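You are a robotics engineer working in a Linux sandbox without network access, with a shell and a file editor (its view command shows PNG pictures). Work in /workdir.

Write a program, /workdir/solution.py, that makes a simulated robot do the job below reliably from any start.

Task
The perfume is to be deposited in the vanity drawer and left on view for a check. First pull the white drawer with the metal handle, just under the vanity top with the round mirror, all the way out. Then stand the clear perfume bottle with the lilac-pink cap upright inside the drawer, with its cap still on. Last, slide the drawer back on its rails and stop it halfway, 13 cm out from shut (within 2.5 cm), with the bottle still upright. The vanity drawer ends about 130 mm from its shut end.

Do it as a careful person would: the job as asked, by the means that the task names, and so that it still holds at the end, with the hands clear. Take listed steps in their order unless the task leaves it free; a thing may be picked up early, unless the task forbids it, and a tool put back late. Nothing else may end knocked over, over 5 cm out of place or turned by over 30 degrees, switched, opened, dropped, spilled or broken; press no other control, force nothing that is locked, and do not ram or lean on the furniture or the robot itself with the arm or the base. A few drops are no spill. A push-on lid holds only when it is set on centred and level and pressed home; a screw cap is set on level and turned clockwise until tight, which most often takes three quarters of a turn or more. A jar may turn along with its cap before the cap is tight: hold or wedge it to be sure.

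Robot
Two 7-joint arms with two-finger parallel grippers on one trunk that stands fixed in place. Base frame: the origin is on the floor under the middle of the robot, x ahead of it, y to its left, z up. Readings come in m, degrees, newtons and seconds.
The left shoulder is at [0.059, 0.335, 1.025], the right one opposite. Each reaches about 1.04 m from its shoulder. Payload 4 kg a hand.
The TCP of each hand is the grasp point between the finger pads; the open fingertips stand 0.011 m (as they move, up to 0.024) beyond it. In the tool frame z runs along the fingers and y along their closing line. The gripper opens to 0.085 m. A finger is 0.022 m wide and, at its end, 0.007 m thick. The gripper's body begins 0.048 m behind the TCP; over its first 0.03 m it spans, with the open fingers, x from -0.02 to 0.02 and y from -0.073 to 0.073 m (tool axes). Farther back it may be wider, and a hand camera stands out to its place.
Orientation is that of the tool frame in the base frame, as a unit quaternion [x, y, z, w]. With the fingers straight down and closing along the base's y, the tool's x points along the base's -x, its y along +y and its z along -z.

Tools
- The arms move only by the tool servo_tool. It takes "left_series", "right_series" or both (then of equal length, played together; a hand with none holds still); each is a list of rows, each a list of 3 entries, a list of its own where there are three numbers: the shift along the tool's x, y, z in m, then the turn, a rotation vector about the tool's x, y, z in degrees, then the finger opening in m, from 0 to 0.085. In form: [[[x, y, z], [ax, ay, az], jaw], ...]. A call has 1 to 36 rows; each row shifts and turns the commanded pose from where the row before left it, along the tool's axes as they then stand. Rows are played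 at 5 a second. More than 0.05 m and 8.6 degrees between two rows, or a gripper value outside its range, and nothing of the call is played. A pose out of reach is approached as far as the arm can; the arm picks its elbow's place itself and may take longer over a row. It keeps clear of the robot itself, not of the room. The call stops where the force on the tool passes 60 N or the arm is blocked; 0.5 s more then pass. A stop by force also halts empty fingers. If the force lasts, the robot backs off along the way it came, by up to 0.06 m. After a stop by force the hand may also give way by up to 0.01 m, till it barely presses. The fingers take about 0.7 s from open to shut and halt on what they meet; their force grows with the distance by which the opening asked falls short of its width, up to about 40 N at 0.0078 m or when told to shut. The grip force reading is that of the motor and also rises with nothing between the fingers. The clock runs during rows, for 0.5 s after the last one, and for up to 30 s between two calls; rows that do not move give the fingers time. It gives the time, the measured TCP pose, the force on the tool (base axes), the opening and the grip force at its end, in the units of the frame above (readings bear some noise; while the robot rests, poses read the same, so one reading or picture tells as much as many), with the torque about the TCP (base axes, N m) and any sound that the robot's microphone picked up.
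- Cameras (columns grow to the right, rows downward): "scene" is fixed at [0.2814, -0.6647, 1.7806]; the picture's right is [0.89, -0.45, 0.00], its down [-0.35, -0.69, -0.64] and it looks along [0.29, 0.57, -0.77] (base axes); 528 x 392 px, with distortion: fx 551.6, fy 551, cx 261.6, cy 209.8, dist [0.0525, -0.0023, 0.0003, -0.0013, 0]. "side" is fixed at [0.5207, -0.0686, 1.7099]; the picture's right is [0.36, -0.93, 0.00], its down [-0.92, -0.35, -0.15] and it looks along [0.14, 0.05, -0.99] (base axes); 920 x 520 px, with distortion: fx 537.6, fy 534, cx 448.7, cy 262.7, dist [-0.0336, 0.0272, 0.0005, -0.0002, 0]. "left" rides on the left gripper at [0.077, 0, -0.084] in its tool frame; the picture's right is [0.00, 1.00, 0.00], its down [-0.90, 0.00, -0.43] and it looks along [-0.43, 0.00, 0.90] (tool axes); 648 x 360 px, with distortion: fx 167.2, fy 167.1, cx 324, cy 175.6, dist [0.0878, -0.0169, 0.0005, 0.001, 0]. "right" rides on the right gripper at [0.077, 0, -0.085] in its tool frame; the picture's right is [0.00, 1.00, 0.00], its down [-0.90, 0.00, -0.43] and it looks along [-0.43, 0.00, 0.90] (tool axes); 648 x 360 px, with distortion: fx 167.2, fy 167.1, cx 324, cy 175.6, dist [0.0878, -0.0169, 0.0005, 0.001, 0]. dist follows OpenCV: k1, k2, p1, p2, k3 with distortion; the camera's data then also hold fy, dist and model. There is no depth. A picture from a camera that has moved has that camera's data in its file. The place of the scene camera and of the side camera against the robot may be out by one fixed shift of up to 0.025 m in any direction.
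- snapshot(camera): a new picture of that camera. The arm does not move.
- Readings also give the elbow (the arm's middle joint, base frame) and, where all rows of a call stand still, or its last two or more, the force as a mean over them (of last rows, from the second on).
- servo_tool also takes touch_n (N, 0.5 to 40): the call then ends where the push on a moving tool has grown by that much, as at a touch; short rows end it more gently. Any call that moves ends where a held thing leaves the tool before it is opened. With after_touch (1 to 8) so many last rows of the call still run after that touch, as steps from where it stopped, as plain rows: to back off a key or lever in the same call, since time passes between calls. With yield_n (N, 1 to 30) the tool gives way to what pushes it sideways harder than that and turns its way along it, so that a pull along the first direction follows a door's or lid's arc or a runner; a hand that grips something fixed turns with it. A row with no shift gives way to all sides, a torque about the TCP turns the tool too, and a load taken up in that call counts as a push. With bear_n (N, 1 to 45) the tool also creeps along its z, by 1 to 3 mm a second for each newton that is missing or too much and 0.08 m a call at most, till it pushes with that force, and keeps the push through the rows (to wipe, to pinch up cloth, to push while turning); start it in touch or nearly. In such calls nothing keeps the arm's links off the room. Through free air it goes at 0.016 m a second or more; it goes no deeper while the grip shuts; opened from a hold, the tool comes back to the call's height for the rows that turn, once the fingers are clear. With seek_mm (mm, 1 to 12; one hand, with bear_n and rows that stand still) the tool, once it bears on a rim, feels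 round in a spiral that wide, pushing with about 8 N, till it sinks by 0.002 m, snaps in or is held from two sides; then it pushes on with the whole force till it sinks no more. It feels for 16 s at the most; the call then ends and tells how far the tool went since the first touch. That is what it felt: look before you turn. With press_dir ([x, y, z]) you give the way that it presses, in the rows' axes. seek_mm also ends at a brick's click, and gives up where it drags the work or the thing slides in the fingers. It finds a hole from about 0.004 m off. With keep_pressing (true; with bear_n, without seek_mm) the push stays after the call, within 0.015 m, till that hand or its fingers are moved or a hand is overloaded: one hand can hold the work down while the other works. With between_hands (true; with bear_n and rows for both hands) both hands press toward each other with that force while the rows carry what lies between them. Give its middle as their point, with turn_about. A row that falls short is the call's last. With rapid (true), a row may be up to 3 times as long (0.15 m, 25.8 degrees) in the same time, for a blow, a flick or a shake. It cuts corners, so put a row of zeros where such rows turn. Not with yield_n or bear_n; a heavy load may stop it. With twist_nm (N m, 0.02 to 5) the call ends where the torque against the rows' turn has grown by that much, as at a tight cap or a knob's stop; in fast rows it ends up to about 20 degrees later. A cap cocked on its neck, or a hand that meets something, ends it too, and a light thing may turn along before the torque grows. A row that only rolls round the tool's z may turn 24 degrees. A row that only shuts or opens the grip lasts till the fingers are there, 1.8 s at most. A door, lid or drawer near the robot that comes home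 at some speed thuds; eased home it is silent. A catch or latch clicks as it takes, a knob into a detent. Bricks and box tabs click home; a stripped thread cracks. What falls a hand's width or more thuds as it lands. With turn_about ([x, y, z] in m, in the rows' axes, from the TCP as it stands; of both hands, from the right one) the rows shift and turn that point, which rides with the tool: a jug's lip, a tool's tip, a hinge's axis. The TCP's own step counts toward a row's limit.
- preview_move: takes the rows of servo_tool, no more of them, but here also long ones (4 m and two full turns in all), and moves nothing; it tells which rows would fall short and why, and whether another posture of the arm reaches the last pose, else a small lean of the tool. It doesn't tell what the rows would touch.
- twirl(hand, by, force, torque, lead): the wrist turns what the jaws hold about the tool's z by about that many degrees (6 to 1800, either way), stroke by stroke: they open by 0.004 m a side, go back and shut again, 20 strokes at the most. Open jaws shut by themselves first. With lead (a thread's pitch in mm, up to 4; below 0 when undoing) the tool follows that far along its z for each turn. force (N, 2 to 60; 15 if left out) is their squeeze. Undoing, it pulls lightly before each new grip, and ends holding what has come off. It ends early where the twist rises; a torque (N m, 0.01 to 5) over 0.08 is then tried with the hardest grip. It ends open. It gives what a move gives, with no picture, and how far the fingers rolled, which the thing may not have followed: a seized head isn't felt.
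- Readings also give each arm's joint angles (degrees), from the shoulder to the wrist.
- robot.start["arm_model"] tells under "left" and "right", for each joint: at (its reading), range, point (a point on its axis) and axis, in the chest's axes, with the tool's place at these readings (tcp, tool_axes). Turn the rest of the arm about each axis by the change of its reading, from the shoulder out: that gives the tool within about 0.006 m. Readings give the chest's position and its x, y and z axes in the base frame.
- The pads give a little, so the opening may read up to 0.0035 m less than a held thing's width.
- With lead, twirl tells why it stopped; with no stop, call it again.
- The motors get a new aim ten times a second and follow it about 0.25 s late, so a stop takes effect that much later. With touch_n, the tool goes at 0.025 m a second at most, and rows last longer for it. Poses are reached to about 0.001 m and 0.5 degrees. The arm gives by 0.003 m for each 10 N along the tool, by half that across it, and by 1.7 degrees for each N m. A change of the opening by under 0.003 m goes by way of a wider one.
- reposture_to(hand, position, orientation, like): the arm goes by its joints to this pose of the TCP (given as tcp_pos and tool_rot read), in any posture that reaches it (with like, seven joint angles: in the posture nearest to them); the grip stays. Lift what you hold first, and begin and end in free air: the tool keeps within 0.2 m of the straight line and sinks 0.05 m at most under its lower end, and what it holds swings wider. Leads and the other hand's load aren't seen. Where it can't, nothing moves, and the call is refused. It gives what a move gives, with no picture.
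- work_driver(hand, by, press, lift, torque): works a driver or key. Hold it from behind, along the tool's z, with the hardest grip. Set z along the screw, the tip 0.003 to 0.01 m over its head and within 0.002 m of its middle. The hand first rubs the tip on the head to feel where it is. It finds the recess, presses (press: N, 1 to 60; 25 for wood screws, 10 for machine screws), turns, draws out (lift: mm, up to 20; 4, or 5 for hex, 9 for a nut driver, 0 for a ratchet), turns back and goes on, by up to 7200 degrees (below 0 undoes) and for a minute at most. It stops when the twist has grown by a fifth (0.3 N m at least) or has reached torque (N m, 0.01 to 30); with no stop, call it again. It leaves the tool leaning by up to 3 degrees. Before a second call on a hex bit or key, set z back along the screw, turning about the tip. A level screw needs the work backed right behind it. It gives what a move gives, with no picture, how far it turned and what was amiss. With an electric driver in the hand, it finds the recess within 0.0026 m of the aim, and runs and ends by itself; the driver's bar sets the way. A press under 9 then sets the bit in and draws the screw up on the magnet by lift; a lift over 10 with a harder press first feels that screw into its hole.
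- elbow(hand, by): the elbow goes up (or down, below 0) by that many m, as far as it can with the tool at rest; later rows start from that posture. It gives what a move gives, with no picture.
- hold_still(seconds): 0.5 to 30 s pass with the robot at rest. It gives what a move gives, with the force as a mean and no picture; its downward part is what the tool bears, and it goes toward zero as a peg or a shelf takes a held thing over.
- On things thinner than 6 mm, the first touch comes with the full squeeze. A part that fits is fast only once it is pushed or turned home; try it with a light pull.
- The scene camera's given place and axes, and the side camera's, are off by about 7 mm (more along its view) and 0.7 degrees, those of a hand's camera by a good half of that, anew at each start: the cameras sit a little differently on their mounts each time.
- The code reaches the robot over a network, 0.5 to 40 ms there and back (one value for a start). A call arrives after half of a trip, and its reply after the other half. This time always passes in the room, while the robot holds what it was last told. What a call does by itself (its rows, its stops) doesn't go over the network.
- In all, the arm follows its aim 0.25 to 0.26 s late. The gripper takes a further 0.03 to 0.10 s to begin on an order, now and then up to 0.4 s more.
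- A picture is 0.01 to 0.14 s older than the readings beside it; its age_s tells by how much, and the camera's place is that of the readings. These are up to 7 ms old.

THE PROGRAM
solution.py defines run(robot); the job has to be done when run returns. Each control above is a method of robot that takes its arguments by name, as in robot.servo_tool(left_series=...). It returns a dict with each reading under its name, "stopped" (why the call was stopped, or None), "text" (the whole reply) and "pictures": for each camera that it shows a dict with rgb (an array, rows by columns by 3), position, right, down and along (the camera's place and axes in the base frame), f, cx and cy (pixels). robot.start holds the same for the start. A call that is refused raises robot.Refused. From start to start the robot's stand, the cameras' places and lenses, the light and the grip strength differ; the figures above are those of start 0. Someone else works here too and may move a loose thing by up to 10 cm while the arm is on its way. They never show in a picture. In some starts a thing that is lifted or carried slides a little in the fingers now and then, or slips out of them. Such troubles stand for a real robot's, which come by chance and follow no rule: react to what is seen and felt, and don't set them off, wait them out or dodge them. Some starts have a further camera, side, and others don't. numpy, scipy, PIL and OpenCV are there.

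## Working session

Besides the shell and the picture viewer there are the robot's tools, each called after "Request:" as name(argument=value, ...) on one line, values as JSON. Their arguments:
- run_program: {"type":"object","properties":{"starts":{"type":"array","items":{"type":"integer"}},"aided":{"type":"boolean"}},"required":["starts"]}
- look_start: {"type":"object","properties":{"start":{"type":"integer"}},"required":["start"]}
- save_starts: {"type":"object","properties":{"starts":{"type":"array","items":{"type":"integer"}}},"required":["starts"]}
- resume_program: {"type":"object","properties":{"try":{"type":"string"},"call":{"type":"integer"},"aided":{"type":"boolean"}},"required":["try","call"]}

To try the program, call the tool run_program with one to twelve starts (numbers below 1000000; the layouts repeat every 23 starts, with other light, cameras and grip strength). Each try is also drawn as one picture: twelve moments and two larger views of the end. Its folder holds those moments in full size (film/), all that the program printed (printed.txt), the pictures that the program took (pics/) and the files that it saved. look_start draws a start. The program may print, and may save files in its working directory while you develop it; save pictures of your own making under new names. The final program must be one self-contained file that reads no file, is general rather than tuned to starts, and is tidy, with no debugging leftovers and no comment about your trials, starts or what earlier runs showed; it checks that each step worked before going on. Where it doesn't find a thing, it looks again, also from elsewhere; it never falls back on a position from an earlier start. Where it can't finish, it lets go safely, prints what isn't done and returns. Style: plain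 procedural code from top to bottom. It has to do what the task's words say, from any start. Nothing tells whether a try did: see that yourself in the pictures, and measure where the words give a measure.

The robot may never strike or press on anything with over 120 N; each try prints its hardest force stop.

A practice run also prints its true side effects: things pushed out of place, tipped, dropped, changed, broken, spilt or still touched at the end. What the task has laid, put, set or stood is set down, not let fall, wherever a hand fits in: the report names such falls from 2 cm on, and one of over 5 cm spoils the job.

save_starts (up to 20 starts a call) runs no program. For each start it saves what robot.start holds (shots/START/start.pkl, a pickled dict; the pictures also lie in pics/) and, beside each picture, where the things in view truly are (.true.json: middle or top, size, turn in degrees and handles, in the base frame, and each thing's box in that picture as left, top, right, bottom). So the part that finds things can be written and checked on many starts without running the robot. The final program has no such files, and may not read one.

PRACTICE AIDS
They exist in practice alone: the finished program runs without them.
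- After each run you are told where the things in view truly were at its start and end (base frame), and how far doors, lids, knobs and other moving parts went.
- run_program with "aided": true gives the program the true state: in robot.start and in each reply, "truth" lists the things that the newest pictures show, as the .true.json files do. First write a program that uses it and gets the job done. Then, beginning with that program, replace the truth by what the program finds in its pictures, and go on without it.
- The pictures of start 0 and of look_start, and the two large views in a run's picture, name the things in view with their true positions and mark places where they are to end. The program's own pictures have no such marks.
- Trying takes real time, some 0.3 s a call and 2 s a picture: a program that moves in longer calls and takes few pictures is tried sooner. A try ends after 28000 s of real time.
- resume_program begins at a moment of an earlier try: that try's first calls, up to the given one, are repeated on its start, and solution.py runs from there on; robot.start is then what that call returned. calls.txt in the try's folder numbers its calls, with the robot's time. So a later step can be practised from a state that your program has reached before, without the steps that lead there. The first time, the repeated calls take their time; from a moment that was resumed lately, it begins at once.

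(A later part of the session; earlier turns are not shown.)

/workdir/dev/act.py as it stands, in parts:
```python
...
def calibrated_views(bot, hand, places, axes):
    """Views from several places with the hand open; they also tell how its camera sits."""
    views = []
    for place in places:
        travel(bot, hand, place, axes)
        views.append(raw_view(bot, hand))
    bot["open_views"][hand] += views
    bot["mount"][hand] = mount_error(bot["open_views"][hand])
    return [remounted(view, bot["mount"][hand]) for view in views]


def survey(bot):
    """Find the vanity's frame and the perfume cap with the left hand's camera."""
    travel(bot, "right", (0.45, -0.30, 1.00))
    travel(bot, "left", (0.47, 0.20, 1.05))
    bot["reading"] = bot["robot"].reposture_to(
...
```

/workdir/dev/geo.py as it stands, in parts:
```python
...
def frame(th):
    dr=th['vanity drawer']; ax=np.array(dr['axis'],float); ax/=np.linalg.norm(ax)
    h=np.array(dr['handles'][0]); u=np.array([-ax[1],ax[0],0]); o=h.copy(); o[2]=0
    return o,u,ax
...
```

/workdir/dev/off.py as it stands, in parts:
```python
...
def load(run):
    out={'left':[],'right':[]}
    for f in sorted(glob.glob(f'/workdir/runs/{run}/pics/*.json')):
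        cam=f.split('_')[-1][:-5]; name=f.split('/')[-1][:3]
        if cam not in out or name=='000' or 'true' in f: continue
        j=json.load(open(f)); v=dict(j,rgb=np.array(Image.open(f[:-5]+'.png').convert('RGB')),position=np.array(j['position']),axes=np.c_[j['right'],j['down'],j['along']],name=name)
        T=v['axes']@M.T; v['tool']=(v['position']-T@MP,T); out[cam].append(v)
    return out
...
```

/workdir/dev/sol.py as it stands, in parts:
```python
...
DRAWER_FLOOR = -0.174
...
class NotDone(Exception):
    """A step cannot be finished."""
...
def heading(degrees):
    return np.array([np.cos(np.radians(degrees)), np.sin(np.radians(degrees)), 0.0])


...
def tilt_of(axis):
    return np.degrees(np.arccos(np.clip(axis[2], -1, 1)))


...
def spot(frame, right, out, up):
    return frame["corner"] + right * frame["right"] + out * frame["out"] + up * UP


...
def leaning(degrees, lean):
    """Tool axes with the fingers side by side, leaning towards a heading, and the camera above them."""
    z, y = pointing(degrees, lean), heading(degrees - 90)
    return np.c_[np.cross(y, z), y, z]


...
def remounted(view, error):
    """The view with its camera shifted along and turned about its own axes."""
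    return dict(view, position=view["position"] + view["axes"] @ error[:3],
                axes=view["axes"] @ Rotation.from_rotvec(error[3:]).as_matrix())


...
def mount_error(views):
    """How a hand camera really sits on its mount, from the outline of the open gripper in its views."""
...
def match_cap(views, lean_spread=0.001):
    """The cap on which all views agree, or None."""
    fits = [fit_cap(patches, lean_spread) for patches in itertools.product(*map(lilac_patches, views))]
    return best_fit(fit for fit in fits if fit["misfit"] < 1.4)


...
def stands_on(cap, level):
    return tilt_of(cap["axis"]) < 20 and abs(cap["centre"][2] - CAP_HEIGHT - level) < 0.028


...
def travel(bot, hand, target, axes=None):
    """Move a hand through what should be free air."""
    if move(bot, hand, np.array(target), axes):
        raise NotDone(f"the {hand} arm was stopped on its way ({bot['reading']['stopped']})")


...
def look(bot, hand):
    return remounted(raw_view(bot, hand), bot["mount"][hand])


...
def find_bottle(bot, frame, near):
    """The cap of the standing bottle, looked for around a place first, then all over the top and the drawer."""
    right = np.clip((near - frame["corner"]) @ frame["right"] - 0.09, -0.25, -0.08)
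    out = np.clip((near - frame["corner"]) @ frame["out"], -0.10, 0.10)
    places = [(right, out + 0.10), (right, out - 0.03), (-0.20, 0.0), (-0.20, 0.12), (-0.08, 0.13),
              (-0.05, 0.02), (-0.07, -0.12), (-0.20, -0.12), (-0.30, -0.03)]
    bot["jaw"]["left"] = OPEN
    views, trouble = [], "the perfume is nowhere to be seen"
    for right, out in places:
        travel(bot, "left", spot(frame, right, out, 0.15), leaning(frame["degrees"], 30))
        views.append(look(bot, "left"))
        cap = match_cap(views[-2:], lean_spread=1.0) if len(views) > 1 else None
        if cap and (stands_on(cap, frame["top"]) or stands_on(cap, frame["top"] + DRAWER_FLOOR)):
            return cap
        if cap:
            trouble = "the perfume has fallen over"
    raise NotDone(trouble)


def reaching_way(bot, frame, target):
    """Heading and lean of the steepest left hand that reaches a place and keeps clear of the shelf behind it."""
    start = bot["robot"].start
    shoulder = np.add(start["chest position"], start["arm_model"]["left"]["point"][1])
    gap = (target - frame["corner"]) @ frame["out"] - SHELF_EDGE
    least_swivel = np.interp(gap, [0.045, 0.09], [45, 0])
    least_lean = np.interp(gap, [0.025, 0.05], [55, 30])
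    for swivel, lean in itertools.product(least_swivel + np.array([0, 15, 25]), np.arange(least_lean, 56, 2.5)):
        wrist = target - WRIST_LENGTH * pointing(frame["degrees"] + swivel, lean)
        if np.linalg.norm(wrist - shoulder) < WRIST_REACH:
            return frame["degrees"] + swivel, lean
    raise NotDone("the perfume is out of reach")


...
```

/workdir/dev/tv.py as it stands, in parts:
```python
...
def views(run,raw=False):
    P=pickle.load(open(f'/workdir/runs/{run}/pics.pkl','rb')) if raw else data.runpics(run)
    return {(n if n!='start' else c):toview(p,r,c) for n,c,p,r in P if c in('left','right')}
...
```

View /workdir/dev/m3.png

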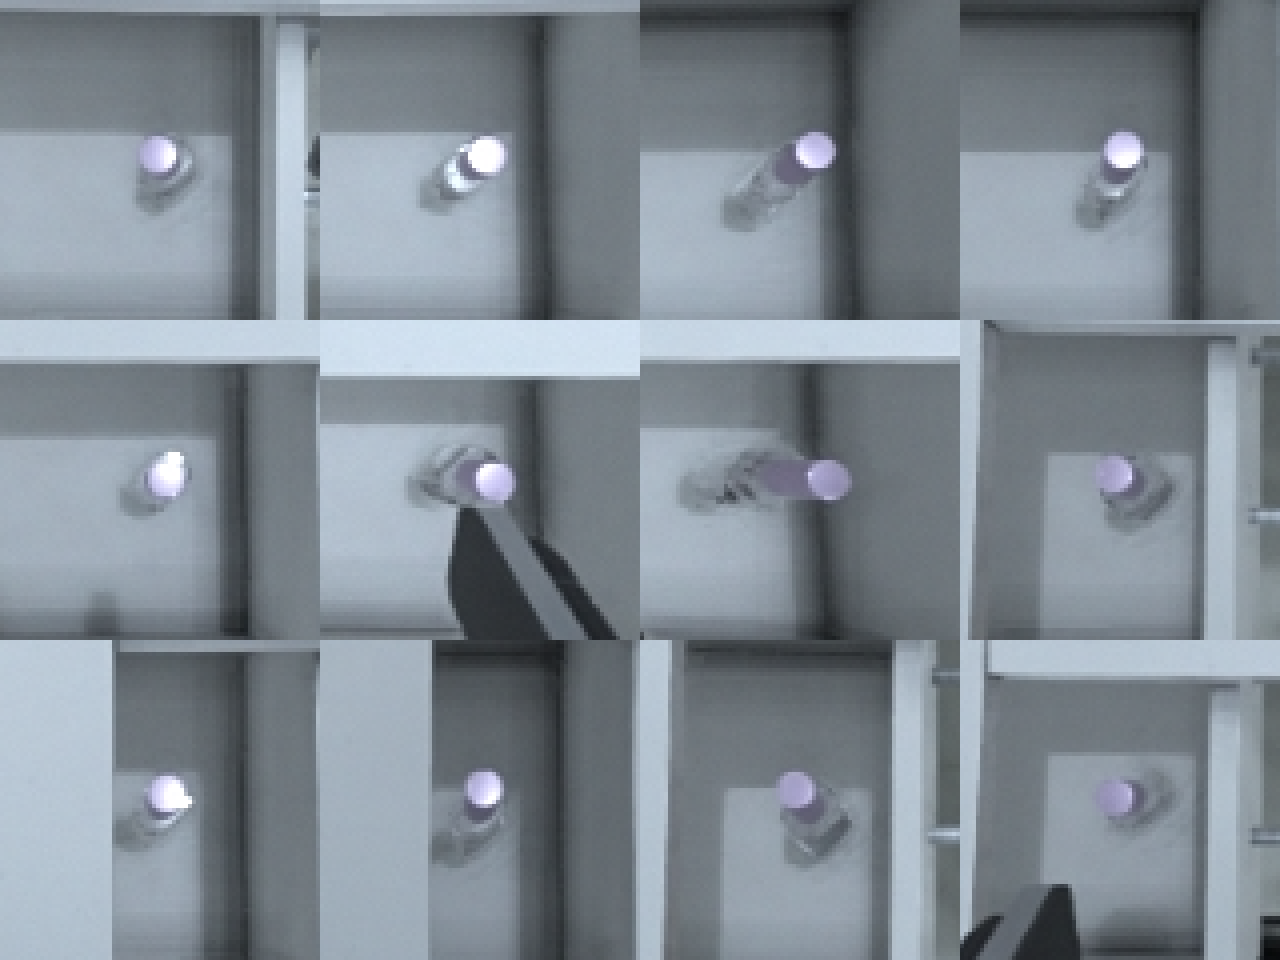

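```bash
cd /workdir/dev; cat > q2.py <<'E'
from off import *
V=load('017_start306'); L=V['left']; e=mount_error(L[:3]); L=[remounted(v,e) for v in L]
for T,c in (([v for v in L if '057'<=v['name']<'078'],np.array([0.741,0.061,0.651])+0.1296*heading(-135)),([v for v in L if v['name']>='078'],np.array([0.741,0.061,0.651]))):
    for j,v in enumerate(T):
        for u in T[:j][::-1]:
            f=match_cap([u,v],1.0)
            if f: print(u['name'],v['name'],round(np.linalg.norm(u['position']-v['position']),3),f['centre']-c,round(tilt_of(f['axis']),1),round(f['misfit'],2))
    print()
E
python q2.py
```

```text
057 062 0.206 [-0.0004 -0.0064  0.0061] 154.2 0.76
062 069 0.152 [-0.0004 -0.0048  0.0003] 12.7 0.21
057 069 0.202 [ 0.0017 -0.0035  0.0061] 167.5 0.63
069 071 0.14 [-0.0002 -0.0035 -0.0016] 4.2 0.41
062 071 0.177 [-0.0002 -0.0032 -0.0013] 1.3 0.29
057 071 0.326 [ 0.0013 -0.0025  0.0007] 5.8 0.58

078 082 0.144 [-0.0006 -0.0028  0.0076] 7.1 0.68
082 084 0.119 [-0.0047 -0.0008  0.023 ] 34.6 0.31
078 084 0.063 [ 0.0007 -0.0014  0.0013] 5.3 0.21
084 086 0.117 [ 0.0011 -0.0016  0.0001] 5.1 0.28
082 086 0.174 [-0.0017 -0.0034  0.0188] 171.9 0.67
078 086 0.055 [ 0.0015 -0.0008 -0.0027] 4.7 0.22
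```

```bash
cd /workdir/dev; cp sol.py sol_v3.py; python - <<'E'
s=open('sol.py').read()
old=s[s.index('    views, trouble = [], "the perfume is nowhere'):s.index('def reaching_way')]
new='''    views = []
    for right, out in places:
        travel(bot, "left", spot(frame, right, out, 0.15), leaning(frame["degrees"], 30))
        view = look(bot, "left")
        for earlier in reversed(views):
            cap = match_cap([earlier, view], lean_spread=1.0)
            if cap and (stands_on(cap, frame["top"]) or stands_on(cap, frame["top"] + DRAWER_FLOOR)):
                return cap
        views.append(view)
    raise NotDone("the perfume is not seen standing anywhere")


'''
s=s.replace(old,new)
open('sol.py','w').write(s)
E
diff sol.py sol_v3.py; cd ..; cp dev/sol.py solution.py; python -c "import solution"; rm -rf __pycache__
```

```text
483c483
<     views = []
---
>     views, trouble = [], "the perfume is nowhere to be seen"
486,492c486,492
<         view = look(bot, "left")
<         for earlier in reversed(views):
<             cap = match_cap([earlier, view], lean_spread=1.0)
<             if cap and (stands_on(cap, frame["top"]) or stands_on(cap, frame["top"] + DRAWER_FLOOR)):
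<                 return cap
<         views.append(view)
<     raise NotDone("the perfume is not seen standing anywhere")
---
>         views.append(look(bot, "left"))
>         cap = match_cap(views[-2:], lean_spread=1.0) if len(views) > 1 else None
>         if cap and (stands_on(cap, frame["top"]) or stands_on(cap, frame["top"] + DRAWER_FLOOR)):
>             return cap
>         if cap:
>             trouble = "the perfume has fallen over"
>     raise NotDone(trouble)
```

Request:
run_program(starts=[400,401,402,403,404,405,406,407,408,409,410,411])

```text
start 400: the program ran to its end; ended at 92 s after 56 calls; force stops 0; side effects: none; picture: runs/018_start400/film.png
truly, at the start (base frame, m): vanity drawer middle [0.896, 0.126, 0.626], slid to 0.0 (shut 0.0, open 0.26); perfume bottle middle [0.859, 0.096, 0.788], turned -45.0 degrees; dropper teat middle [0.564, 0.259, 0.77], slid to -0.0 (shut 0.0, open 0.002); dropper teat middle [0.561, 0.262, 0.77], slid to -0.0 (shut 0.0, open 0.002); dropper teat middle [0.618, 0.232, 0.766], slid to -0.0 (shut 0.0, open 0.002); large amber bottle middle [0.583, 0.349, 0.811], turned -45.0 degrees; long dropper middle [0.607, 0.311, 0.763], turned -42.0 degrees; begun small amber bottle middle [0.633, 0.289, 0.784], turned -45.0 degrees; short dropper middle [0.643, 0.262, 0.765], turned -42.0 degrees; dropper teat middle [0.667, 0.184, 0.766], slid to -0.0 (shut 0.0, open 0.002); unused small amber bottle middle [0.69, 0.236, 0.784], turned 5.0 degrees; short dropper middle [0.692, 0.214, 0.765], turned -41.0 degrees; unused small amber bottle middle [0.741, 0.184, 0.784], turned 55.0 degrees; dropper teat middle [0.729, 0.137, 0.766], slid to -0.0 (shut 0.0, open 0.002); short dropper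 middle [0.755, 0.165, 0.765], turned -46.0 degrees; balm pot lid middle [0.684, 0.53, 1.098], turned -45.0 degrees
truly, at the end (base frame, m): vanity drawer middle [0.803, 0.033, 0.626], slid to 0.1312 (shut 0.0, open 0.26); perfume bottle middle [0.735, -0.013, 0.614], turned -90.0 degrees; dropper teat middle [0.729, 0.137, 0.766], slid to -0.0 (shut 0.0, open 0.002); short dropper middle [0.755, 0.165, 0.765], turned -46.0 degrees; unused small amber bottle middle [0.741, 0.184, 0.784], turned 55.0 degrees; dropper teat middle [0.667, 0.184, 0.766], slid to -0.0 (shut 0.0, open 0.002); perfume cap middle [0.735, -0.013, 0.651], turned -90.0 degrees; short dropper middle [0.692, 0.214, 0.765], turned -41.0 degrees; unused small amber bottle middle [0.69, 0.236, 0.784], turned 5.0 degrees; dropper teat middle [0.618, 0.232, 0.766], slid to -0.0 (shut 0.0, open 0.002); short dropper middle [0.643, 0.262, 0.765], turned -42.0 degrees; begun small amber bottle middle [0.633, 0.289, 0.784], turned -45.0 degrees; long dropper middle [0.607, 0.311, 0.763], turned -42.0 degrees; large amber bottle middle [0.583, 0.349, 0.811], turned -45.0 degrees; dropper teat middle [0.937, -0.137, 0.885], slid to -0.0 (shut 0.0, open 0.002); dropper teat middle [0.94, -0.14, 0.885], slid to -0.0 (shut 0.0, open 0.002)
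truly, parts that move: vanity drawer slides from 0 (shut) to 260 (open) mm: 0 at the start, 0 to 260 on the way, 131.2 at the end; dropper teat slides from 0 (shut) to 2 (open) mm: -0 at the start, -0 to -0 on the way, -0 at the end
Done: the perfume stands in the drawer, which is 130 mm out.

start 401: the program ran to its end; ended at 92 s after 56 calls; force stops 0; side effects: none; picture: runs/018_start401/film.png
truly, at the start (base frame, m): vanity drawer middle [0.895, 0.197, 0.626], slid to 0.0 (shut 0.0, open 0.26); perfume bottle middle [0.859, 0.167, 0.788], turned -45.0 degrees; dropper teat middle [0.561, 0.333, 0.77], slid to -0.0 (shut 0.0, open 0.002); dropper teat middle [0.564, 0.33, 0.77], slid to -0.0 (shut 0.0, open 0.002); large amber bottle middle [0.583, 0.42, 0.811], turned -45.0 degrees; long dropper middle [0.607, 0.381, 0.763], turned -42.0 degrees; dropper teat middle [0.618, 0.303, 0.766], slid to -0.0 (shut 0.0, open 0.002); begun small amber bottle middle [0.633, 0.36, 0.784], turned -45.0 degrees; short dropper middle [0.642, 0.333, 0.765], turned -42.0 degrees; dropper teat middle [0.667, 0.255, 0.766], slid to -0.0 (shut 0.0, open 0.002); unused small amber bottle middle [0.69, 0.307, 0.784], turned 5.0 degrees; short dropper middle [0.692, 0.285, 0.765], turned -41.0 degrees; hair clip's sprung leg middle [0.646, 0.579, 1.083], turned to -0.0 degrees (shut 0.0, open 14.0); unused small amber bottle middle [0.741, 0.254, 0.784], turned 55.0 degrees; dropper teat middle [0.728, 0.208, 0.766], slid to -0.0 (shut 0.0, open 0.002); short dropper middle [0.755, 0.236, 0.765], turned -46.0 degrees
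truly, at the end (base frame, m): vanity drawer middle [0.803, 0.104, 0.626], slid to 0.1307 (shut 0.0, open 0.26); perfume bottle middle [0.738, 0.062, 0.614], turned -91.0 degrees; vanity drawer top [0.816, 0.121, 0.581], turned -45.0 degrees; dropper teat middle [0.728, 0.208, 0.766], slid to -0.0 (shut 0.0, open 0.002); short dropper middle [0.755, 0.236, 0.765], turned -46.0 degrees; unused small amber bottle middle [0.741, 0.254, 0.784], turned 55.0 degrees; dropper teat middle [0.667, 0.255, 0.766], slid to -0.0 (shut 0.0, open 0.002); perfume cap middle [0.738, 0.062, 0.651], turned -91.0 degrees; short dropper middle [0.692, 0.285, 0.765], turned -41.0 degrees; unused small amber bottle middle [0.69, 0.307, 0.784], turned 5.0 degrees; dropper teat middle [0.618, 0.303, 0.766], slid to -0.0 (shut 0.0, open 0.002); short dropper middle [0.642, 0.333, 0.765], turned -42.0 degrees; begun small amber bottle middle [0.633, 0.36, 0.784], turned -45.0 degrees; dropper teat middle [0.564, 0.33, 0.77], slid to -0.0 (shut 0.0, open 0.002); long dropper middle [0.607, 0.381, 0.763], turned -42.0 degrees; large amber bottle middle [0.583, 0.42, 0.811], turned -45.0 degrees
truly, parts that move: vanity drawer slides from 0 (shut) to 260 (open) mm: 0 at the start, 0 to 260 on the way, 130.7 at the end; dropper teat slides from 0 (shut) to 2 (open) mm: -0 at the start, -0 to -0 on the way, -0 at the end; hair clip's sprung leg turns from 0 (shut) to 14 (open) degrees: -0 at the start, -0 to -0 on the way, -0 at the end
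Done: the perfume stands in the drawer, which is 130 mm out.

start 402: the program ran to its end; ended at 95 s after 56 calls; force stops 0; side effects: none; picture: runs/018_start402/film.png
truly, at the start (base frame, m): vanity drawer middle [0.86, 0.232, 0.626], slid to 0.0 (shut 0.0, open 0.26); perfume bottle middle [0.824, 0.202, 0.788], turned -45.0 degrees; dropper teat middle [0.529, 0.365, 0.77], slid to -0.0 (shut 0.0, open 0.002); dropper teat middle [0.526, 0.368, 0.77], slid to -0.0 (shut 0.0, open 0.002); dropper teat middle [0.583, 0.338, 0.766], slid to -0.0 (shut 0.0, open 0.002); dropper teat middle [0.58, 0.34, 0.765], slid to -0.0 (shut 0.0, open 0.002); long dropper middle [0.572, 0.417, 0.763], turned -42.0 degrees; begun small amber bottle middle [0.598, 0.395, 0.784], turned -45.0 degrees; short dropper middle [0.607, 0.368, 0.765], turned -42.0 degrees; large amber bottle middle [0.547, 0.455, 0.811], turned -45.0 degrees; dropper teat middle [0.629, 0.292, 0.765], slid to -0.0 (shut 0.0, open 0.002); dropper teat middle [0.632, 0.29, 0.766], slid to -0.0 (shut 0.0, open 0.002); unused small amber bottle middle [0.655, 0.342, 0.784], turned 5.0 degrees; short dropper middle [0.656, 0.32, 0.765], turned -41.0 degrees; unused small amber bottle middle [0.706, 0.29, 0.784], turned 55.0 degrees; dropper teat middle [0.691, 0.246, 0.765], slid to -0.0 (shut 0.0, open 0.002)
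truly, at the end (base frame, m): vanity drawer middle [0.768, 0.14, 0.626], slid to 0.1299 (shut 0.0, open 0.26); perfume bottle middle [0.703, 0.094, 0.614], turned -90.0 degrees; dropper teat middle [0.693, 0.243, 0.766], slid to -0.0 (shut 0.0, open 0.002); dropper teat middle [0.691, 0.246, 0.765], slid to -0.0 (shut 0.0, open 0.002); short dropper middle [0.72, 0.271, 0.765], turned -46.0 degrees; unused small amber bottle middle [0.706, 0.29, 0.784], turned 55.0 degrees; perfume cap middle [0.703, 0.094, 0.651], turned -90.0 degrees; dropper teat middle [0.632, 0.29, 0.766], slid to -0.0 (shut 0.0, open 0.002); dropper teat middle [0.629, 0.292, 0.765], slid to -0.0 (shut 0.0, open 0.002); short dropper middle [0.656, 0.32, 0.765], turned -41.0 degrees; unused small amber bottle middle [0.655, 0.342, 0.784], turned 5.0 degrees; dropper teat middle [0.583, 0.338, 0.766], slid to -0.0 (shut 0.0, open 0.002); dropper teat middle [0.58, 0.34, 0.765], slid to -0.0 (shut 0.0, open 0.002); short dropper middle [0.607, 0.368, 0.765], turned -42.0 degrees; begun small amber bottle middle [0.598, 0.395, 0.784], turned -45.0 degrees; dropper teat middle [0.526, 0.368, 0.77], slid to -0.0 (shut 0.0, open 0.002)
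truly, parts that move: vanity drawer slides from 0 (shut) to 260 (open) mm: 0 at the start, 0 to 259.9 on the way, 129.9 at the end; dropper teat slides from 0 (shut) to 2 (open) mm: -0 at the start, -0 to -0 on the way, -0 at the end
Done: the perfume stands in the drawer, which is 129 mm out.

start 403: the program ran to its end; ended at 90 s after 56 calls; force stops 0; side effects: none; picture: runs/018_start403/film.png
truly, at the start (base frame, m): vanity drawer middle [0.896, 0.126, 0.626], slid to 0.0 (shut 0.0, open 0.26); perfume bottle middle [0.859, 0.096, 0.788], turned -45.0 degrees; dropper teat middle [0.561, 0.262, 0.77], slid to -0.0 (shut 0.0, open 0.002); dropper teat middle [0.564, 0.259, 0.77], slid to -0.0 (shut 0.0, open 0.002); large amber bottle middle [0.583, 0.349, 0.811], turned -45.0 degrees; long dropper middle [0.607, 0.311, 0.763], turned -42.0 degrees; dropper teat middle [0.618, 0.232, 0.766], slid to -0.0 (shut 0.0, open 0.002); begun small amber bottle middle [0.633, 0.289, 0.784], turned -45.0 degrees; short dropper middle [0.643, 0.262, 0.765], turned -42.0 degrees; dropper teat middle [0.667, 0.184, 0.766], slid to -0.0 (shut 0.0, open 0.002); unused small amber bottle middle [0.69, 0.236, 0.784], turned 5.0 degrees; hair clip's sprung leg middle [0.646, 0.508, 1.083], turned to -0.0 degrees (shut 0.0, open 14.0); hair clip middle [0.646, 0.508, 1.083], turned -49.0 degrees; short dropper middle [0.692, 0.214, 0.765], turned -41.0 degrees; unused small amber bottle middle [0.741, 0.184, 0.784], turned 55.0 degrees; hair clip's sprung leg middle [0.642, 0.548, 1.083], turned to -0.0 degrees (shut 0.0, open 14.0)
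truly, at the end (base frame, m): vanity drawer middle [0.803, 0.034, 0.626], slid to 0.1303 (shut 0.0, open 0.26); perfume bottle middle [0.74, -0.009, 0.614], turned -90.0 degrees; dropper teat middle [0.729, 0.137, 0.766], slid to -0.0 (shut 0.0, open 0.002); dropper teat middle [0.726, 0.14, 0.765], slid to -0.0 (shut 0.0, open 0.002); short dropper middle [0.755, 0.165, 0.765], turned -46.0 degrees; unused small amber bottle middle [0.741, 0.184, 0.784], turned 55.0 degrees; dropper teat middle [0.667, 0.184, 0.766], slid to -0.0 (shut 0.0, open 0.002); perfume cap middle [0.74, -0.009, 0.651], turned -90.0 degrees; short dropper middle [0.692, 0.214, 0.765], turned -41.0 degrees; unused small amber bottle middle [0.69, 0.236, 0.784], turned 5.0 degrees; dropper teat middle [0.618, 0.232, 0.766], slid to -0.0 (shut 0.0, open 0.002); short dropper middle [0.643, 0.262, 0.765], turned -42.0 degrees; begun small amber bottle middle [0.633, 0.289, 0.784], turned -45.0 degrees; long dropper middle [0.607, 0.311, 0.763], turned -42.0 degrees; dropper teat middle [0.937, -0.137, 0.885], slid to -0.0 (shut 0.0, open 0.002); large amber bottle middle [0.583, 0.349, 0.811], turned -45.0 degrees
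truly, parts that move: vanity drawer slides from 0 (shut) to 260 (open) mm: 0 at the start, 0 to 260 on the way, 130.3 at the end; dropper teat slides from 0 (shut) to 2 (open) mm: -0 at the start, -0 to -0 on the way, -0 at the end; hair clip's sprung leg turns from 0 (shut) to 14 (open) degrees: -0 at the start, -0 to -0 on the way, -0 at the end; hair clip's sprung leg turns from 0 (shut) to 14 (open) degrees: -0 at the start, -0 to -0 on the way, -0 at the end; hair clip's sprung leg turns from 0 (shut) to 14 (open) degrees: -0 at the start, -0 to -0 on the way, -0 at the end
Done: the perfume stands in the drawer, which is 130 mm out.

start 404: the program ran to its end; ended at 92 s after 56 calls; force stops 0; side effects: none; picture: runs/018_start404/film.png
truly, at the start (base frame, m): vanity drawer middle [0.896, 0.197, 0.626], slid to 0.0 (shut 0.0, open 0.26); perfume bottle middle [0.859, 0.166, 0.788], turned -45.0 degrees; dropper teat middle [0.562, 0.333, 0.77], slid to -0.0 (shut 0.0, open 0.002); dropper teat middle [0.565, 0.33, 0.77], slid to -0.0 (shut 0.0, open 0.002); long dropper middle [0.607, 0.381, 0.763], turned -42.0 degrees; dropper teat middle [0.618, 0.303, 0.766], slid to -0.0 (shut 0.0, open 0.002); large amber bottle middle [0.583, 0.42, 0.811], turned -45.0 degrees; begun small amber bottle middle [0.633, 0.359, 0.784], turned -45.0 degrees; short dropper middle [0.643, 0.332, 0.765], turned -42.0 degrees; dropper teat middle [0.667, 0.254, 0.766], slid to -0.0 (shut 0.0, open 0.002); unused small amber bottle middle [0.69, 0.307, 0.784], turned 5.0 degrees; short dropper middle [0.692, 0.285, 0.765], turned -41.0 degrees; unused small amber bottle middle [0.741, 0.254, 0.784], turned 55.0 degrees; dropper teat middle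 [0.726, 0.21, 0.765], slid to -0.0 (shut 0.0, open 0.002); dropper teat middle [0.729, 0.208, 0.766], slid to -0.0 (shut 0.0, open 0.002); short dropper middle [0.755, 0.236, 0.765], turned -46.0 degrees
truly, at the end (base frame, m): vanity drawer middle [0.803, 0.104, 0.626], slid to 0.1315 (shut 0.0, open 0.26); perfume bottle middle [0.74, 0.066, 0.614], turned -90.0 degrees; dropper teat middle [0.729, 0.208, 0.766], slid to -0.0 (shut 0.0, open 0.002); short dropper middle [0.755, 0.236, 0.765], turned -46.0 degrees; unused small amber bottle middle [0.741, 0.254, 0.784], turned 55.0 degrees; dropper teat middle [0.667, 0.254, 0.766], slid to -0.0 (shut 0.0, open 0.002); short dropper middle [0.692, 0.285, 0.765], turned -41.0 degrees; perfume cap middle [0.74, 0.066, 0.651], turned -90.0 degrees; unused small amber bottle middle [0.69, 0.307, 0.784], turned 5.0 degrees; dropper teat middle [0.618, 0.303, 0.766], slid to -0.0 (shut 0.0, open 0.002); short dropper middle [0.643, 0.332, 0.765], turned -42.0 degrees; begun small amber bottle middle [0.633, 0.359, 0.784], turned -45.0 degrees; long dropper middle [0.607, 0.381, 0.763], turned -42.0 degrees; large amber bottle middle [0.583, 0.42, 0.811], turned -45.0 degrees; dropper teat middle [0.937, -0.067, 0.885], slid to -0.0 (shut 0.0, open 0.002); dropper teat middle [0.94, -0.07, 0.885], slid to -0.0 (shut 0.0, open 0.002)
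truly, parts that move: vanity drawer slides from 0 (shut) to 260 (open) mm: 0 at the start, 0 to 259.9 on the way, 131.5 at the end; dropper teat slides from 0 (shut) to 2 (open) mm: -0 at the start, -0 to -0 on the way, -0 at the end
Done: the perfume stands in the drawer, which is 131 mm out.

start 405: the program ran to its end; ended at 137 s after 96 calls; force stops 0; side effects: none; picture: runs/018_start405/film.png
truly, at the start (base frame, m): vanity drawer middle [0.86, 0.232, 0.626], slid to 0.0 (shut 0.0, open 0.26); perfume bottle middle [0.824, 0.202, 0.788], turned -45.0 degrees; dropper teat middle [0.529, 0.365, 0.77], slid to -0.0 (shut 0.0, open 0.002); dropper teat middle [0.526, 0.368, 0.77], slid to -0.0 (shut 0.0, open 0.002); large amber bottle middle [0.547, 0.455, 0.811], turned -45.0 degrees; dropper teat middle [0.583, 0.338, 0.766], slid to -0.0 (shut 0.0, open 0.002); dropper teat middle [0.58, 0.34, 0.765], slid to -0.0 (shut 0.0, open 0.002); long dropper middle [0.572, 0.417, 0.763], turned -42.0 degrees; begun small amber bottle middle [0.598, 0.395, 0.784], turned -45.0 degrees; short dropper middle [0.607, 0.368, 0.765], turned -42.0 degrees; dropper teat middle [0.629, 0.292, 0.765], slid to -0.0 (shut 0.0, open 0.002); dropper teat middle [0.632, 0.29, 0.766], slid to -0.0 (shut 0.0, open 0.002); unused small amber bottle middle [0.655, 0.342, 0.784], turned 5.0 degrees; short dropper middle [0.656, 0.32, 0.765], turned -41.0 degrees; unused small amber bottle middle [0.706, 0.29, 0.784], turned 55.0 degrees; dropper teat middle [0.691, 0.246, 0.765], slid to -0.0 (shut 0.0, open 0.002)
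truly, at the end (base frame, m): vanity drawer middle [0.768, 0.14, 0.626], slid to 0.1307 (shut 0.0, open 0.26); perfume bottle middle [0.704, 0.1, 0.614], turned -90.0 degrees; dropper teat middle [0.693, 0.243, 0.766], slid to -0.0 (shut 0.0, open 0.002); dropper teat middle [0.691, 0.246, 0.765], slid to -0.0 (shut 0.0, open 0.002); short dropper middle [0.72, 0.271, 0.765], turned -46.0 degrees; unused small amber bottle middle [0.706, 0.29, 0.784], turned 55.0 degrees; dropper teat middle [0.632, 0.29, 0.766], slid to -0.0 (shut 0.0, open 0.002); dropper teat middle [0.629, 0.292, 0.765], slid to -0.0 (shut 0.0, open 0.002); perfume cap middle [0.704, 0.1, 0.651], turned -90.0 degrees; short dropper middle [0.656, 0.32, 0.765], turned -41.0 degrees; unused small amber bottle middle [0.655, 0.342, 0.784], turned 5.0 degrees; dropper teat middle [0.583, 0.338, 0.766], slid to -0.0 (shut 0.0, open 0.002); dropper teat middle [0.58, 0.34, 0.765], slid to -0.0 (shut 0.0, open 0.002); short dropper middle [0.607, 0.368, 0.765], turned -42.0 degrees; begun small amber bottle middle [0.598, 0.395, 0.784], turned -45.0 degrees; long dropper middle [0.572, 0.417, 0.763], turned -42.0 degrees
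truly, parts that move: vanity drawer slides from 0 (shut) to 260 (open) mm: 0 at the start, 0 to 259.9 on the way, 130.7 at the end; dropper teat slides from 0 (shut) to 2 (open) mm: -0 at the start, -0 to -0 on the way, -0 at the end
Done: the perfume stands in the drawer, which is 130 mm out.

start 406: the program ran to its end; ended at 97 s after 56 calls; force stops 0; side effects: none; picture: runs/018_start406/film.png
truly, at the start (base frame, m): vanity drawer middle [0.896, 0.197, 0.626], slid to 0.0 (shut 0.0, open 0.26); perfume bottle middle [0.859, 0.166, 0.788], turned -45.0 degrees; dropper teat middle [0.565, 0.33, 0.77], slid to -0.0 (shut 0.0, open 0.002); dropper teat middle [0.562, 0.333, 0.77], slid to -0.0 (shut 0.0, open 0.002); dropper teat middle [0.618, 0.303, 0.766], slid to -0.0 (shut 0.0, open 0.002); dropper teat middle [0.615, 0.305, 0.765], slid to -0.0 (shut 0.0, open 0.002); long dropper middle [0.607, 0.381, 0.763], turned -42.0 degrees; dropper teat middle [0.667, 0.254, 0.766], slid to -0.0 (shut 0.0, open 0.002); short dropper middle [0.643, 0.332, 0.765], turned -42.0 degrees; dropper teat middle [0.665, 0.257, 0.765], slid to -0.0 (shut 0.0, open 0.002); begun small amber bottle middle [0.633, 0.359, 0.784], turned -45.0 degrees; large amber bottle middle [0.583, 0.42, 0.811], turned -45.0 degrees; short dropper middle [0.692, 0.285, 0.765], turned -41.0 degrees; unused small amber bottle middle [0.69, 0.307, 0.784], turned 5.0 degrees; dropper teat middle [0.726, 0.21, 0.765], slid to -0.0 (shut 0.0, open 0.002); dropper teat middle [0.729, 0.208, 0.766], slid to -0.0 (shut 0.0, open 0.002)
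truly, at the end (base frame, m): vanity drawer middle [0.802, 0.103, 0.626], slid to 0.1319 (shut 0.0, open 0.26); perfume bottle middle [0.736, 0.059, 0.614], turned -90.0 degrees; dropper teat middle [0.729, 0.208, 0.766], slid to -0.0 (shut 0.0, open 0.002); dropper teat middle [0.726, 0.21, 0.765], slid to -0.0 (shut 0.0, open 0.002); short dropper middle [0.755, 0.236, 0.765], turned -46.0 degrees; unused small amber bottle middle [0.741, 0.254, 0.784], turned 55.0 degrees; dropper teat middle [0.667, 0.254, 0.766], slid to -0.0 (shut 0.0, open 0.002); perfume cap middle [0.736, 0.059, 0.651], turned -90.0 degrees; dropper teat middle [0.665, 0.257, 0.765], slid to -0.0 (shut 0.0, open 0.002); short dropper middle [0.692, 0.285, 0.765], turned -41.0 degrees; unused small amber bottle middle [0.69, 0.307, 0.784], turned 5.0 degrees; dropper teat middle [0.618, 0.303, 0.766], slid to -0.0 (shut 0.0, open 0.002); dropper teat middle [0.615, 0.305, 0.765], slid to -0.0 (shut 0.0, open 0.002); short dropper middle [0.643, 0.332, 0.765], turned -42.0 degrees; begun small amber bottle middle [0.633, 0.359, 0.784], turned -45.0 degrees; dropper teat middle [0.565, 0.33, 0.77], slid to -0.0 (shut 0.0, open 0.002)
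truly, parts that move: vanity drawer slides from 0 (shut) to 260 (open) mm: 0 at the start, 0 to 259.9 on the way, 131.9 at the end; dropper teat slides from 0 (shut) to 2 (open) mm: -0 at the start, -0 to -0 on the way, -0 at the end
Done: the perfume stands in the drawer, which is 131 mm out.

start 407: the program ran to its end; ended at 115 s after 75 calls; force stops 0; side effects: none; picture: runs/018_start407/film.png
truly, at the start (base frame, m): vanity drawer middle [0.86, 0.232, 0.626], slid to 0.0 (shut 0.0, open 0.26); perfume bottle middle [0.824, 0.202, 0.788], turned -45.0 degrees; dropper teat middle [0.529, 0.365, 0.77], slid to -0.0 (shut 0.0, open 0.002); dropper teat middle [0.526, 0.368, 0.77], slid to -0.0 (shut 0.0, open 0.002); dropper teat middle [0.583, 0.338, 0.766], slid to -0.0 (shut 0.0, open 0.002); dropper teat middle [0.58, 0.34, 0.765], slid to -0.0 (shut 0.0, open 0.002); dropper teat middle [0.632, 0.29, 0.766], slid to -0.0 (shut 0.0, open 0.002); dropper teat middle [0.629, 0.292, 0.765], slid to -0.0 (shut 0.0, open 0.002); short dropper middle [0.607, 0.368, 0.765], turned -42.0 degrees; long dropper middle [0.572, 0.417, 0.763], turned -42.0 degrees; begun small amber bottle middle [0.598, 0.395, 0.784], turned -45.0 degrees; large amber bottle middle [0.547, 0.455, 0.811], turned -45.0 degrees; short dropper middle [0.656, 0.32, 0.765], turned -41.0 degrees; unused small amber bottle middle [0.655, 0.342, 0.784], turned 5.0 degrees; dropper teat middle [0.691, 0.246, 0.765], slid to -0.0 (shut 0.0, open 0.002); dropper teat middle [0.693, 0.243, 0.766], slid to -0.0 (shut 0.0, open 0.002)
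truly, at the end (base frame, m): vanity drawer middle [0.767, 0.139, 0.626], slid to 0.1323 (shut 0.0, open 0.26); perfume bottle middle [0.702, 0.095, 0.614], turned -90.0 degrees; dropper teat middle [0.693, 0.243, 0.766], slid to -0.0 (shut 0.0, open 0.002); dropper teat middle [0.691, 0.246, 0.765], slid to -0.0 (shut 0.0, open 0.002); short dropper middle [0.72, 0.271, 0.765], turned -46.0 degrees; unused small amber bottle middle [0.706, 0.29, 0.784], turned 55.0 degrees; perfume cap middle [0.702, 0.095, 0.651], turned -90.0 degrees; dropper teat middle [0.632, 0.29, 0.766], slid to -0.0 (shut 0.0, open 0.002); dropper teat middle [0.629, 0.292, 0.765], slid to -0.0 (shut 0.0, open 0.002); short dropper middle [0.656, 0.32, 0.765], turned -41.0 degrees; unused small amber bottle middle [0.655, 0.342, 0.784], turned 5.0 degrees; dropper teat middle [0.583, 0.338, 0.766], slid to -0.0 (shut 0.0, open 0.002); dropper teat middle [0.58, 0.34, 0.765], slid to -0.0 (shut 0.0, open 0.002); short dropper middle [0.607, 0.368, 0.765], turned -42.0 degrees; begun small amber bottle middle [0.598, 0.395, 0.784], turned -45.0 degrees; dropper teat middle [0.529, 0.365, 0.77], slid to -0.0 (shut 0.0, open 0.002)
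truly, parts that move: vanity drawer slides from 0 (shut) to 260 (open) mm: 0 at the start, 0 to 259.8 on the way, 132.3 at the end; dropper teat slides from 0 (shut) to 2 (open) mm: -0 at the start, -0 to -0 on the way, -0 at the end
Done: the perfume stands in the drawer, which is 132 mm out.

start 408: the program ran to its end; ended at 92 s after 56 calls; force stops 0; side effects: none; picture: runs/018_start408/film.png
truly, at the start (base frame, m): vanity drawer middle [0.86, 0.232, 0.626], slid to 0.0 (shut 0.0, open 0.26); perfume bottle middle [0.824, 0.202, 0.788], turned -45.0 degrees; dropper teat middle [0.583, 0.338, 0.766], slid to -0.0 (shut 0.0, open 0.002); dropper teat middle [0.529, 0.365, 0.77], slid to -0.0 (shut 0.0, open 0.002); dropper teat middle [0.58, 0.34, 0.765], slid to -0.0 (shut 0.0, open 0.002); dropper teat middle [0.526, 0.368, 0.77], slid to -0.0 (shut 0.0, open 0.002); short dropper middle [0.607, 0.368, 0.765], turned -42.0 degrees; begun small amber bottle middle [0.598, 0.395, 0.784], turned -45.0 degrees; dropper teat middle [0.632, 0.29, 0.766], slid to -0.0 (shut 0.0, open 0.002); dropper teat middle [0.629, 0.292, 0.765], slid to -0.0 (shut 0.0, open 0.002); long dropper middle [0.572, 0.417, 0.763], turned -42.0 degrees; unused small amber bottle middle [0.655, 0.342, 0.784], turned 5.0 degrees; short dropper middle [0.656, 0.32, 0.765], turned -41.0 degrees; large amber bottle middle [0.547, 0.455, 0.811], turned -45.0 degrees; unused small amber bottle middle [0.706, 0.29, 0.784], turned 55.0 degrees; dropper teat middle [0.691, 0.246, 0.765], slid to -0.0 (shut 0.0, open 0.002)
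truly, at the end (base frame, m): vanity drawer middle [0.768, 0.14, 0.626], slid to 0.1304 (shut 0.0, open 0.26); perfume bottle middle [0.702, 0.098, 0.614], turned -90.0 degrees; dropper teat middle [0.693, 0.243, 0.766], slid to -0.0 (shut 0.0, open 0.002); dropper teat middle [0.691, 0.246, 0.765], slid to -0.0 (shut 0.0, open 0.002); short dropper middle [0.72, 0.271, 0.765], turned -46.0 degrees; unused small amber bottle middle [0.706, 0.29, 0.784], turned 55.0 degrees; dropper teat middle [0.632, 0.29, 0.766], slid to -0.0 (shut 0.0, open 0.002); perfume cap middle [0.702, 0.098, 0.651], turned -90.0 degrees; dropper teat middle [0.629, 0.292, 0.765], slid to -0.0 (shut 0.0, open 0.002); short dropper middle [0.656, 0.32, 0.765], turned -41.0 degrees; unused small amber bottle middle [0.655, 0.342, 0.784], turned 5.0 degrees; dropper teat middle [0.583, 0.338, 0.766], slid to -0.0 (shut 0.0, open 0.002); dropper teat middle [0.58, 0.34, 0.765], slid to -0.0 (shut 0.0, open 0.002); short dropper middle [0.607, 0.368, 0.765], turned -42.0 degrees; begun small amber bottle middle [0.598, 0.395, 0.784], turned -45.0 degrees; dropper teat middle [0.526, 0.368, 0.77], slid to -0.0 (shut 0.0, open 0.002)
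truly, parts that move: vanity drawer slides from 0 (shut) to 260 (open) mm: 0 at the start, 0 to 259.8 on the way, 130.4 at the end; dropper teat slides from 0 (shut) to 2 (open) mm: -0 at the start, -0 to -0 on the way, -0 at the end
Done: the perfume stands in the drawer, which is 130 mm out.

start 409: the program ran to its end; ended at 91 s after 56 calls; force stops 0; side effects: none; picture: runs/018_start409/film.png
truly, at the start (base frame, m): vanity drawer middle [0.86, 0.232, 0.626], slid to 0.0 (shut 0.0, open 0.26); perfume bottle middle [0.824, 0.202, 0.788], turned -45.0 degrees; dropper teat middle [0.529, 0.365, 0.77], slid to -0.0 (shut 0.0, open 0.002); dropper teat middle [0.526, 0.368, 0.77], slid to -0.0 (shut 0.0, open 0.002); dropper teat middle [0.583, 0.338, 0.766], slid to -0.0 (shut 0.0, open 0.002); dropper teat middle [0.58, 0.34, 0.765], slid to -0.0 (shut 0.0, open 0.002); begun small amber bottle middle [0.598, 0.395, 0.784], turned -45.0 degrees; short dropper middle [0.607, 0.368, 0.765], turned -42.0 degrees; long dropper middle [0.572, 0.416, 0.763], turned -42.0 degrees; large amber bottle middle [0.547, 0.455, 0.811], turned -45.0 degrees; unused small amber bottle middle [0.655, 0.342, 0.784], turned 5.0 degrees; dropper teat middle [0.632, 0.29, 0.766], slid to -0.0 (shut 0.0, open 0.002); dropper teat middle [0.629, 0.292, 0.765], slid to -0.0 (shut 0.0, open 0.002); short dropper middle [0.656, 0.32, 0.765], turned -41.0 degrees; unused small amber bottle middle [0.706, 0.289, 0.784], turned 55.0 degrees; dropper teat middle [0.691, 0.245, 0.765], slid to -0.0 (shut 0.0, open 0.002)
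truly, at the end (base frame, m): vanity drawer middle [0.767, 0.139, 0.626], slid to 0.1316 (shut 0.0, open 0.26); perfume bottle middle [0.7, 0.092, 0.614], turned -90.0 degrees; vanity drawer top [0.78, 0.155, 0.581], turned -45.0 degrees; dropper teat middle [0.693, 0.243, 0.766], slid to -0.0 (shut 0.0, open 0.002); short dropper middle [0.72, 0.271, 0.765], turned -46.0 degrees; unused small amber bottle middle [0.706, 0.289, 0.784], turned 55.0 degrees; perfume cap middle [0.7, 0.092, 0.651], turned -90.0 degrees; dropper teat middle [0.632, 0.29, 0.766], slid to -0.0 (shut 0.0, open 0.002); short dropper middle [0.656, 0.32, 0.765], turned -41.0 degrees; unused small amber bottle middle [0.655, 0.342, 0.784], turned 5.0 degrees; dropper teat middle [0.583, 0.338, 0.766], slid to -0.0 (shut 0.0, open 0.002); short dropper middle [0.607, 0.368, 0.765], turned -42.0 degrees; begun small amber bottle middle [0.598, 0.395, 0.784], turned -45.0 degrees; long dropper middle [0.572, 0.416, 0.763], turned -42.0 degrees; dropper teat middle [0.902, -0.032, 0.885], slid to -0.0 (shut 0.0, open 0.002); large amber bottle middle [0.547, 0.455, 0.811], turned -45.0 degrees
truly, parts that move: vanity drawer slides from 0 (shut) to 260 (open) mm: 0 at the start, 0 to 259.9 on the way, 131.6 at the end; dropper teat slides from 0 (shut) to 2 (open) mm: -0 at the start, -0 to -0 on the way, -0 at the end
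Done: the perfume stands in the drawer, which is 132 mm out.

start 410: the program ran to its end; ended at 97 s after 56 calls; force stops 0; side effects: none; picture: runs/018_start410/film.png
truly, at the start (base frame, m): vanity drawer middle [0.86, 0.232, 0.626], slid to 0.0 (shut 0.0, open 0.26); perfume bottle middle [0.824, 0.202, 0.788], turned -45.0 degrees; dropper teat middle [0.529, 0.365, 0.77], slid to -0.0 (shut 0.0, open 0.002); dropper teat middle [0.526, 0.368, 0.77], slid to -0.0 (shut 0.0, open 0.002); dropper teat middle [0.583, 0.338, 0.766], slid to -0.0 (shut 0.0, open 0.002); dropper teat middle [0.58, 0.34, 0.765], slid to -0.0 (shut 0.0, open 0.002); begun small amber bottle middle [0.598, 0.395, 0.784], turned -45.0 degrees; large amber bottle middle [0.547, 0.455, 0.811], turned -45.0 degrees; long dropper middle [0.572, 0.417, 0.763], turned -42.0 degrees; short dropper middle [0.607, 0.368, 0.765], turned -42.0 degrees; unused small amber bottle middle [0.655, 0.342, 0.784], turned 5.0 degrees; dropper teat middle [0.629, 0.292, 0.765], slid to -0.0 (shut 0.0, open 0.002); dropper teat middle [0.632, 0.29, 0.766], slid to -0.0 (shut 0.0, open 0.002); short dropper middle [0.656, 0.32, 0.765], turned -41.0 degrees; unused small amber bottle middle [0.706, 0.29, 0.784], turned 55.0 degrees; dropper teat middle [0.691, 0.246, 0.765], slid to -0.0 (shut 0.0, open 0.002)
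truly, at the end (base frame, m): vanity drawer middle [0.768, 0.14, 0.626], slid to 0.131 (shut 0.0, open 0.26); perfume bottle middle [0.702, 0.095, 0.614], turned -90.0 degrees; vanity drawer top [0.781, 0.156, 0.581], turned -45.0 degrees; dropper teat middle [0.693, 0.243, 0.766], slid to -0.0 (shut 0.0, open 0.002); dropper teat middle [0.691, 0.246, 0.765], slid to -0.0 (shut 0.0, open 0.002); short dropper middle [0.72, 0.271, 0.765], turned -46.0 degrees; unused small amber bottle middle [0.706, 0.29, 0.784], turned 55.0 degrees; dropper teat middle [0.632, 0.29, 0.766], slid to -0.0 (shut 0.0, open 0.002); perfume cap middle [0.702, 0.095, 0.651], turned -90.0 degrees; short dropper middle [0.656, 0.32, 0.765], turned -41.0 degrees; unused small amber bottle middle [0.655, 0.342, 0.784], turned 5.0 degrees; short dropper middle [0.607, 0.368, 0.765], turned -42.0 degrees; begun small amber bottle middle [0.598, 0.395, 0.784], turned -45.0 degrees; long dropper middle [0.572, 0.417, 0.763], turned -42.0 degrees; large amber bottle middle [0.547, 0.455, 0.811], turned -45.0 degrees; dropper teat middle [0.902, -0.031, 0.885], slid to -0.0 (shut 0.0, open 0.002)
truly, parts that move: vanity drawer slides from 0 (shut) to 260 (open) mm: 0 at the start, 0 to 259.9 on the way, 131 at the end; dropper teat slides from 0 (shut) to 2 (open) mm: -0 at the start, -0 to -0 on the way, -0 at the end
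Done: the perfume stands in the drawer, which is 131 mm out.

start 411: the program ran to its end; ended at 112 s after 75 calls; force stops 0; side effects: none; picture: runs/018_start411/film.png
truly, at the start (base frame, m): vanity drawer middle [0.86, 0.232, 0.626], slid to 0.0 (shut 0.0, open 0.26); perfume bottle middle [0.824, 0.202, 0.788], turned -45.0 degrees; dropper teat middle [0.632, 0.29, 0.766], slid to -0.0 (shut 0.0, open 0.002); dropper teat middle [0.583, 0.338, 0.766], slid to -0.0 (shut 0.0, open 0.002); dropper teat middle [0.629, 0.292, 0.765], slid to -0.0 (shut 0.0, open 0.002); dropper teat middle [0.58, 0.34, 0.765], slid to -0.0 (shut 0.0, open 0.002); unused small amber bottle middle [0.655, 0.342, 0.784], turned 5.0 degrees; short dropper middle [0.656, 0.32, 0.765], turned -41.0 degrees; short dropper middle [0.607, 0.368, 0.765], turned -42.0 degrees; dropper teat middle [0.529, 0.365, 0.77], slid to -0.0 (shut 0.0, open 0.002); dropper teat middle [0.526, 0.368, 0.77], slid to -0.0 (shut 0.0, open 0.002); begun small amber bottle middle [0.598, 0.395, 0.784], turned -45.0 degrees; unused small amber bottle middle [0.706, 0.29, 0.784], turned 55.0 degrees; long dropper middle [0.572, 0.417, 0.763], turned -42.0 degrees; dropper teat middle [0.691, 0.246, 0.765], slid to -0.0 (shut 0.0, open 0.002); dropper teat middle [0.693, 0.243, 0.766], slid to -0.0 (shut 0.0, open 0.002)
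truly, at the end (base frame, m): vanity drawer middle [0.767, 0.139, 0.626], slid to 0.1321 (shut 0.0, open 0.26); perfume bottle middle [0.704, 0.093, 0.614], turned -89.0 degrees; vanity drawer top [0.78, 0.155, 0.581], turned -45.0 degrees; dropper teat middle [0.693, 0.243, 0.766], slid to -0.0 (shut 0.0, open 0.002); dropper teat middle [0.691, 0.246, 0.765], slid to -0.0 (shut 0.0, open 0.002); short dropper middle [0.72, 0.271, 0.765], turned -46.0 degrees; unused small amber bottle middle [0.706, 0.29, 0.784], turned 55.0 degrees; perfume cap middle [0.704, 0.093, 0.651], turned -89.0 degrees; dropper teat middle [0.632, 0.29, 0.766], slid to -0.0 (shut 0.0, open 0.002); short dropper middle [0.656, 0.32, 0.765], turned -41.0 degrees; unused small amber bottle middle [0.655, 0.342, 0.784], turned 5.0 degrees; dropper teat middle [0.583, 0.338, 0.766], slid to -0.0 (shut 0.0, open 0.002); short dropper middle [0.607, 0.368, 0.765], turned -42.0 degrees; begun small amber bottle middle [0.598, 0.395, 0.784], turned -45.0 degrees; dropper teat middle [0.529, 0.365, 0.77], slid to -0.0 (shut 0.0, open 0.002); dropper teat middle [0.526, 0.368, 0.77], slid to -0.0 (shut 0.0, open 0.002)
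truly, parts that move: vanity drawer slides from 0 (shut) to 260 (open) mm: 0 at the start, 0 to 260 on the way, 132.1 at the end; dropper teat slides from 0 (shut) to 2 (open) mm: -0 at the start, -0 to -0 on the way, -0 at the end
Done: the perfume stands in the drawer, which is 130 mm out.
```

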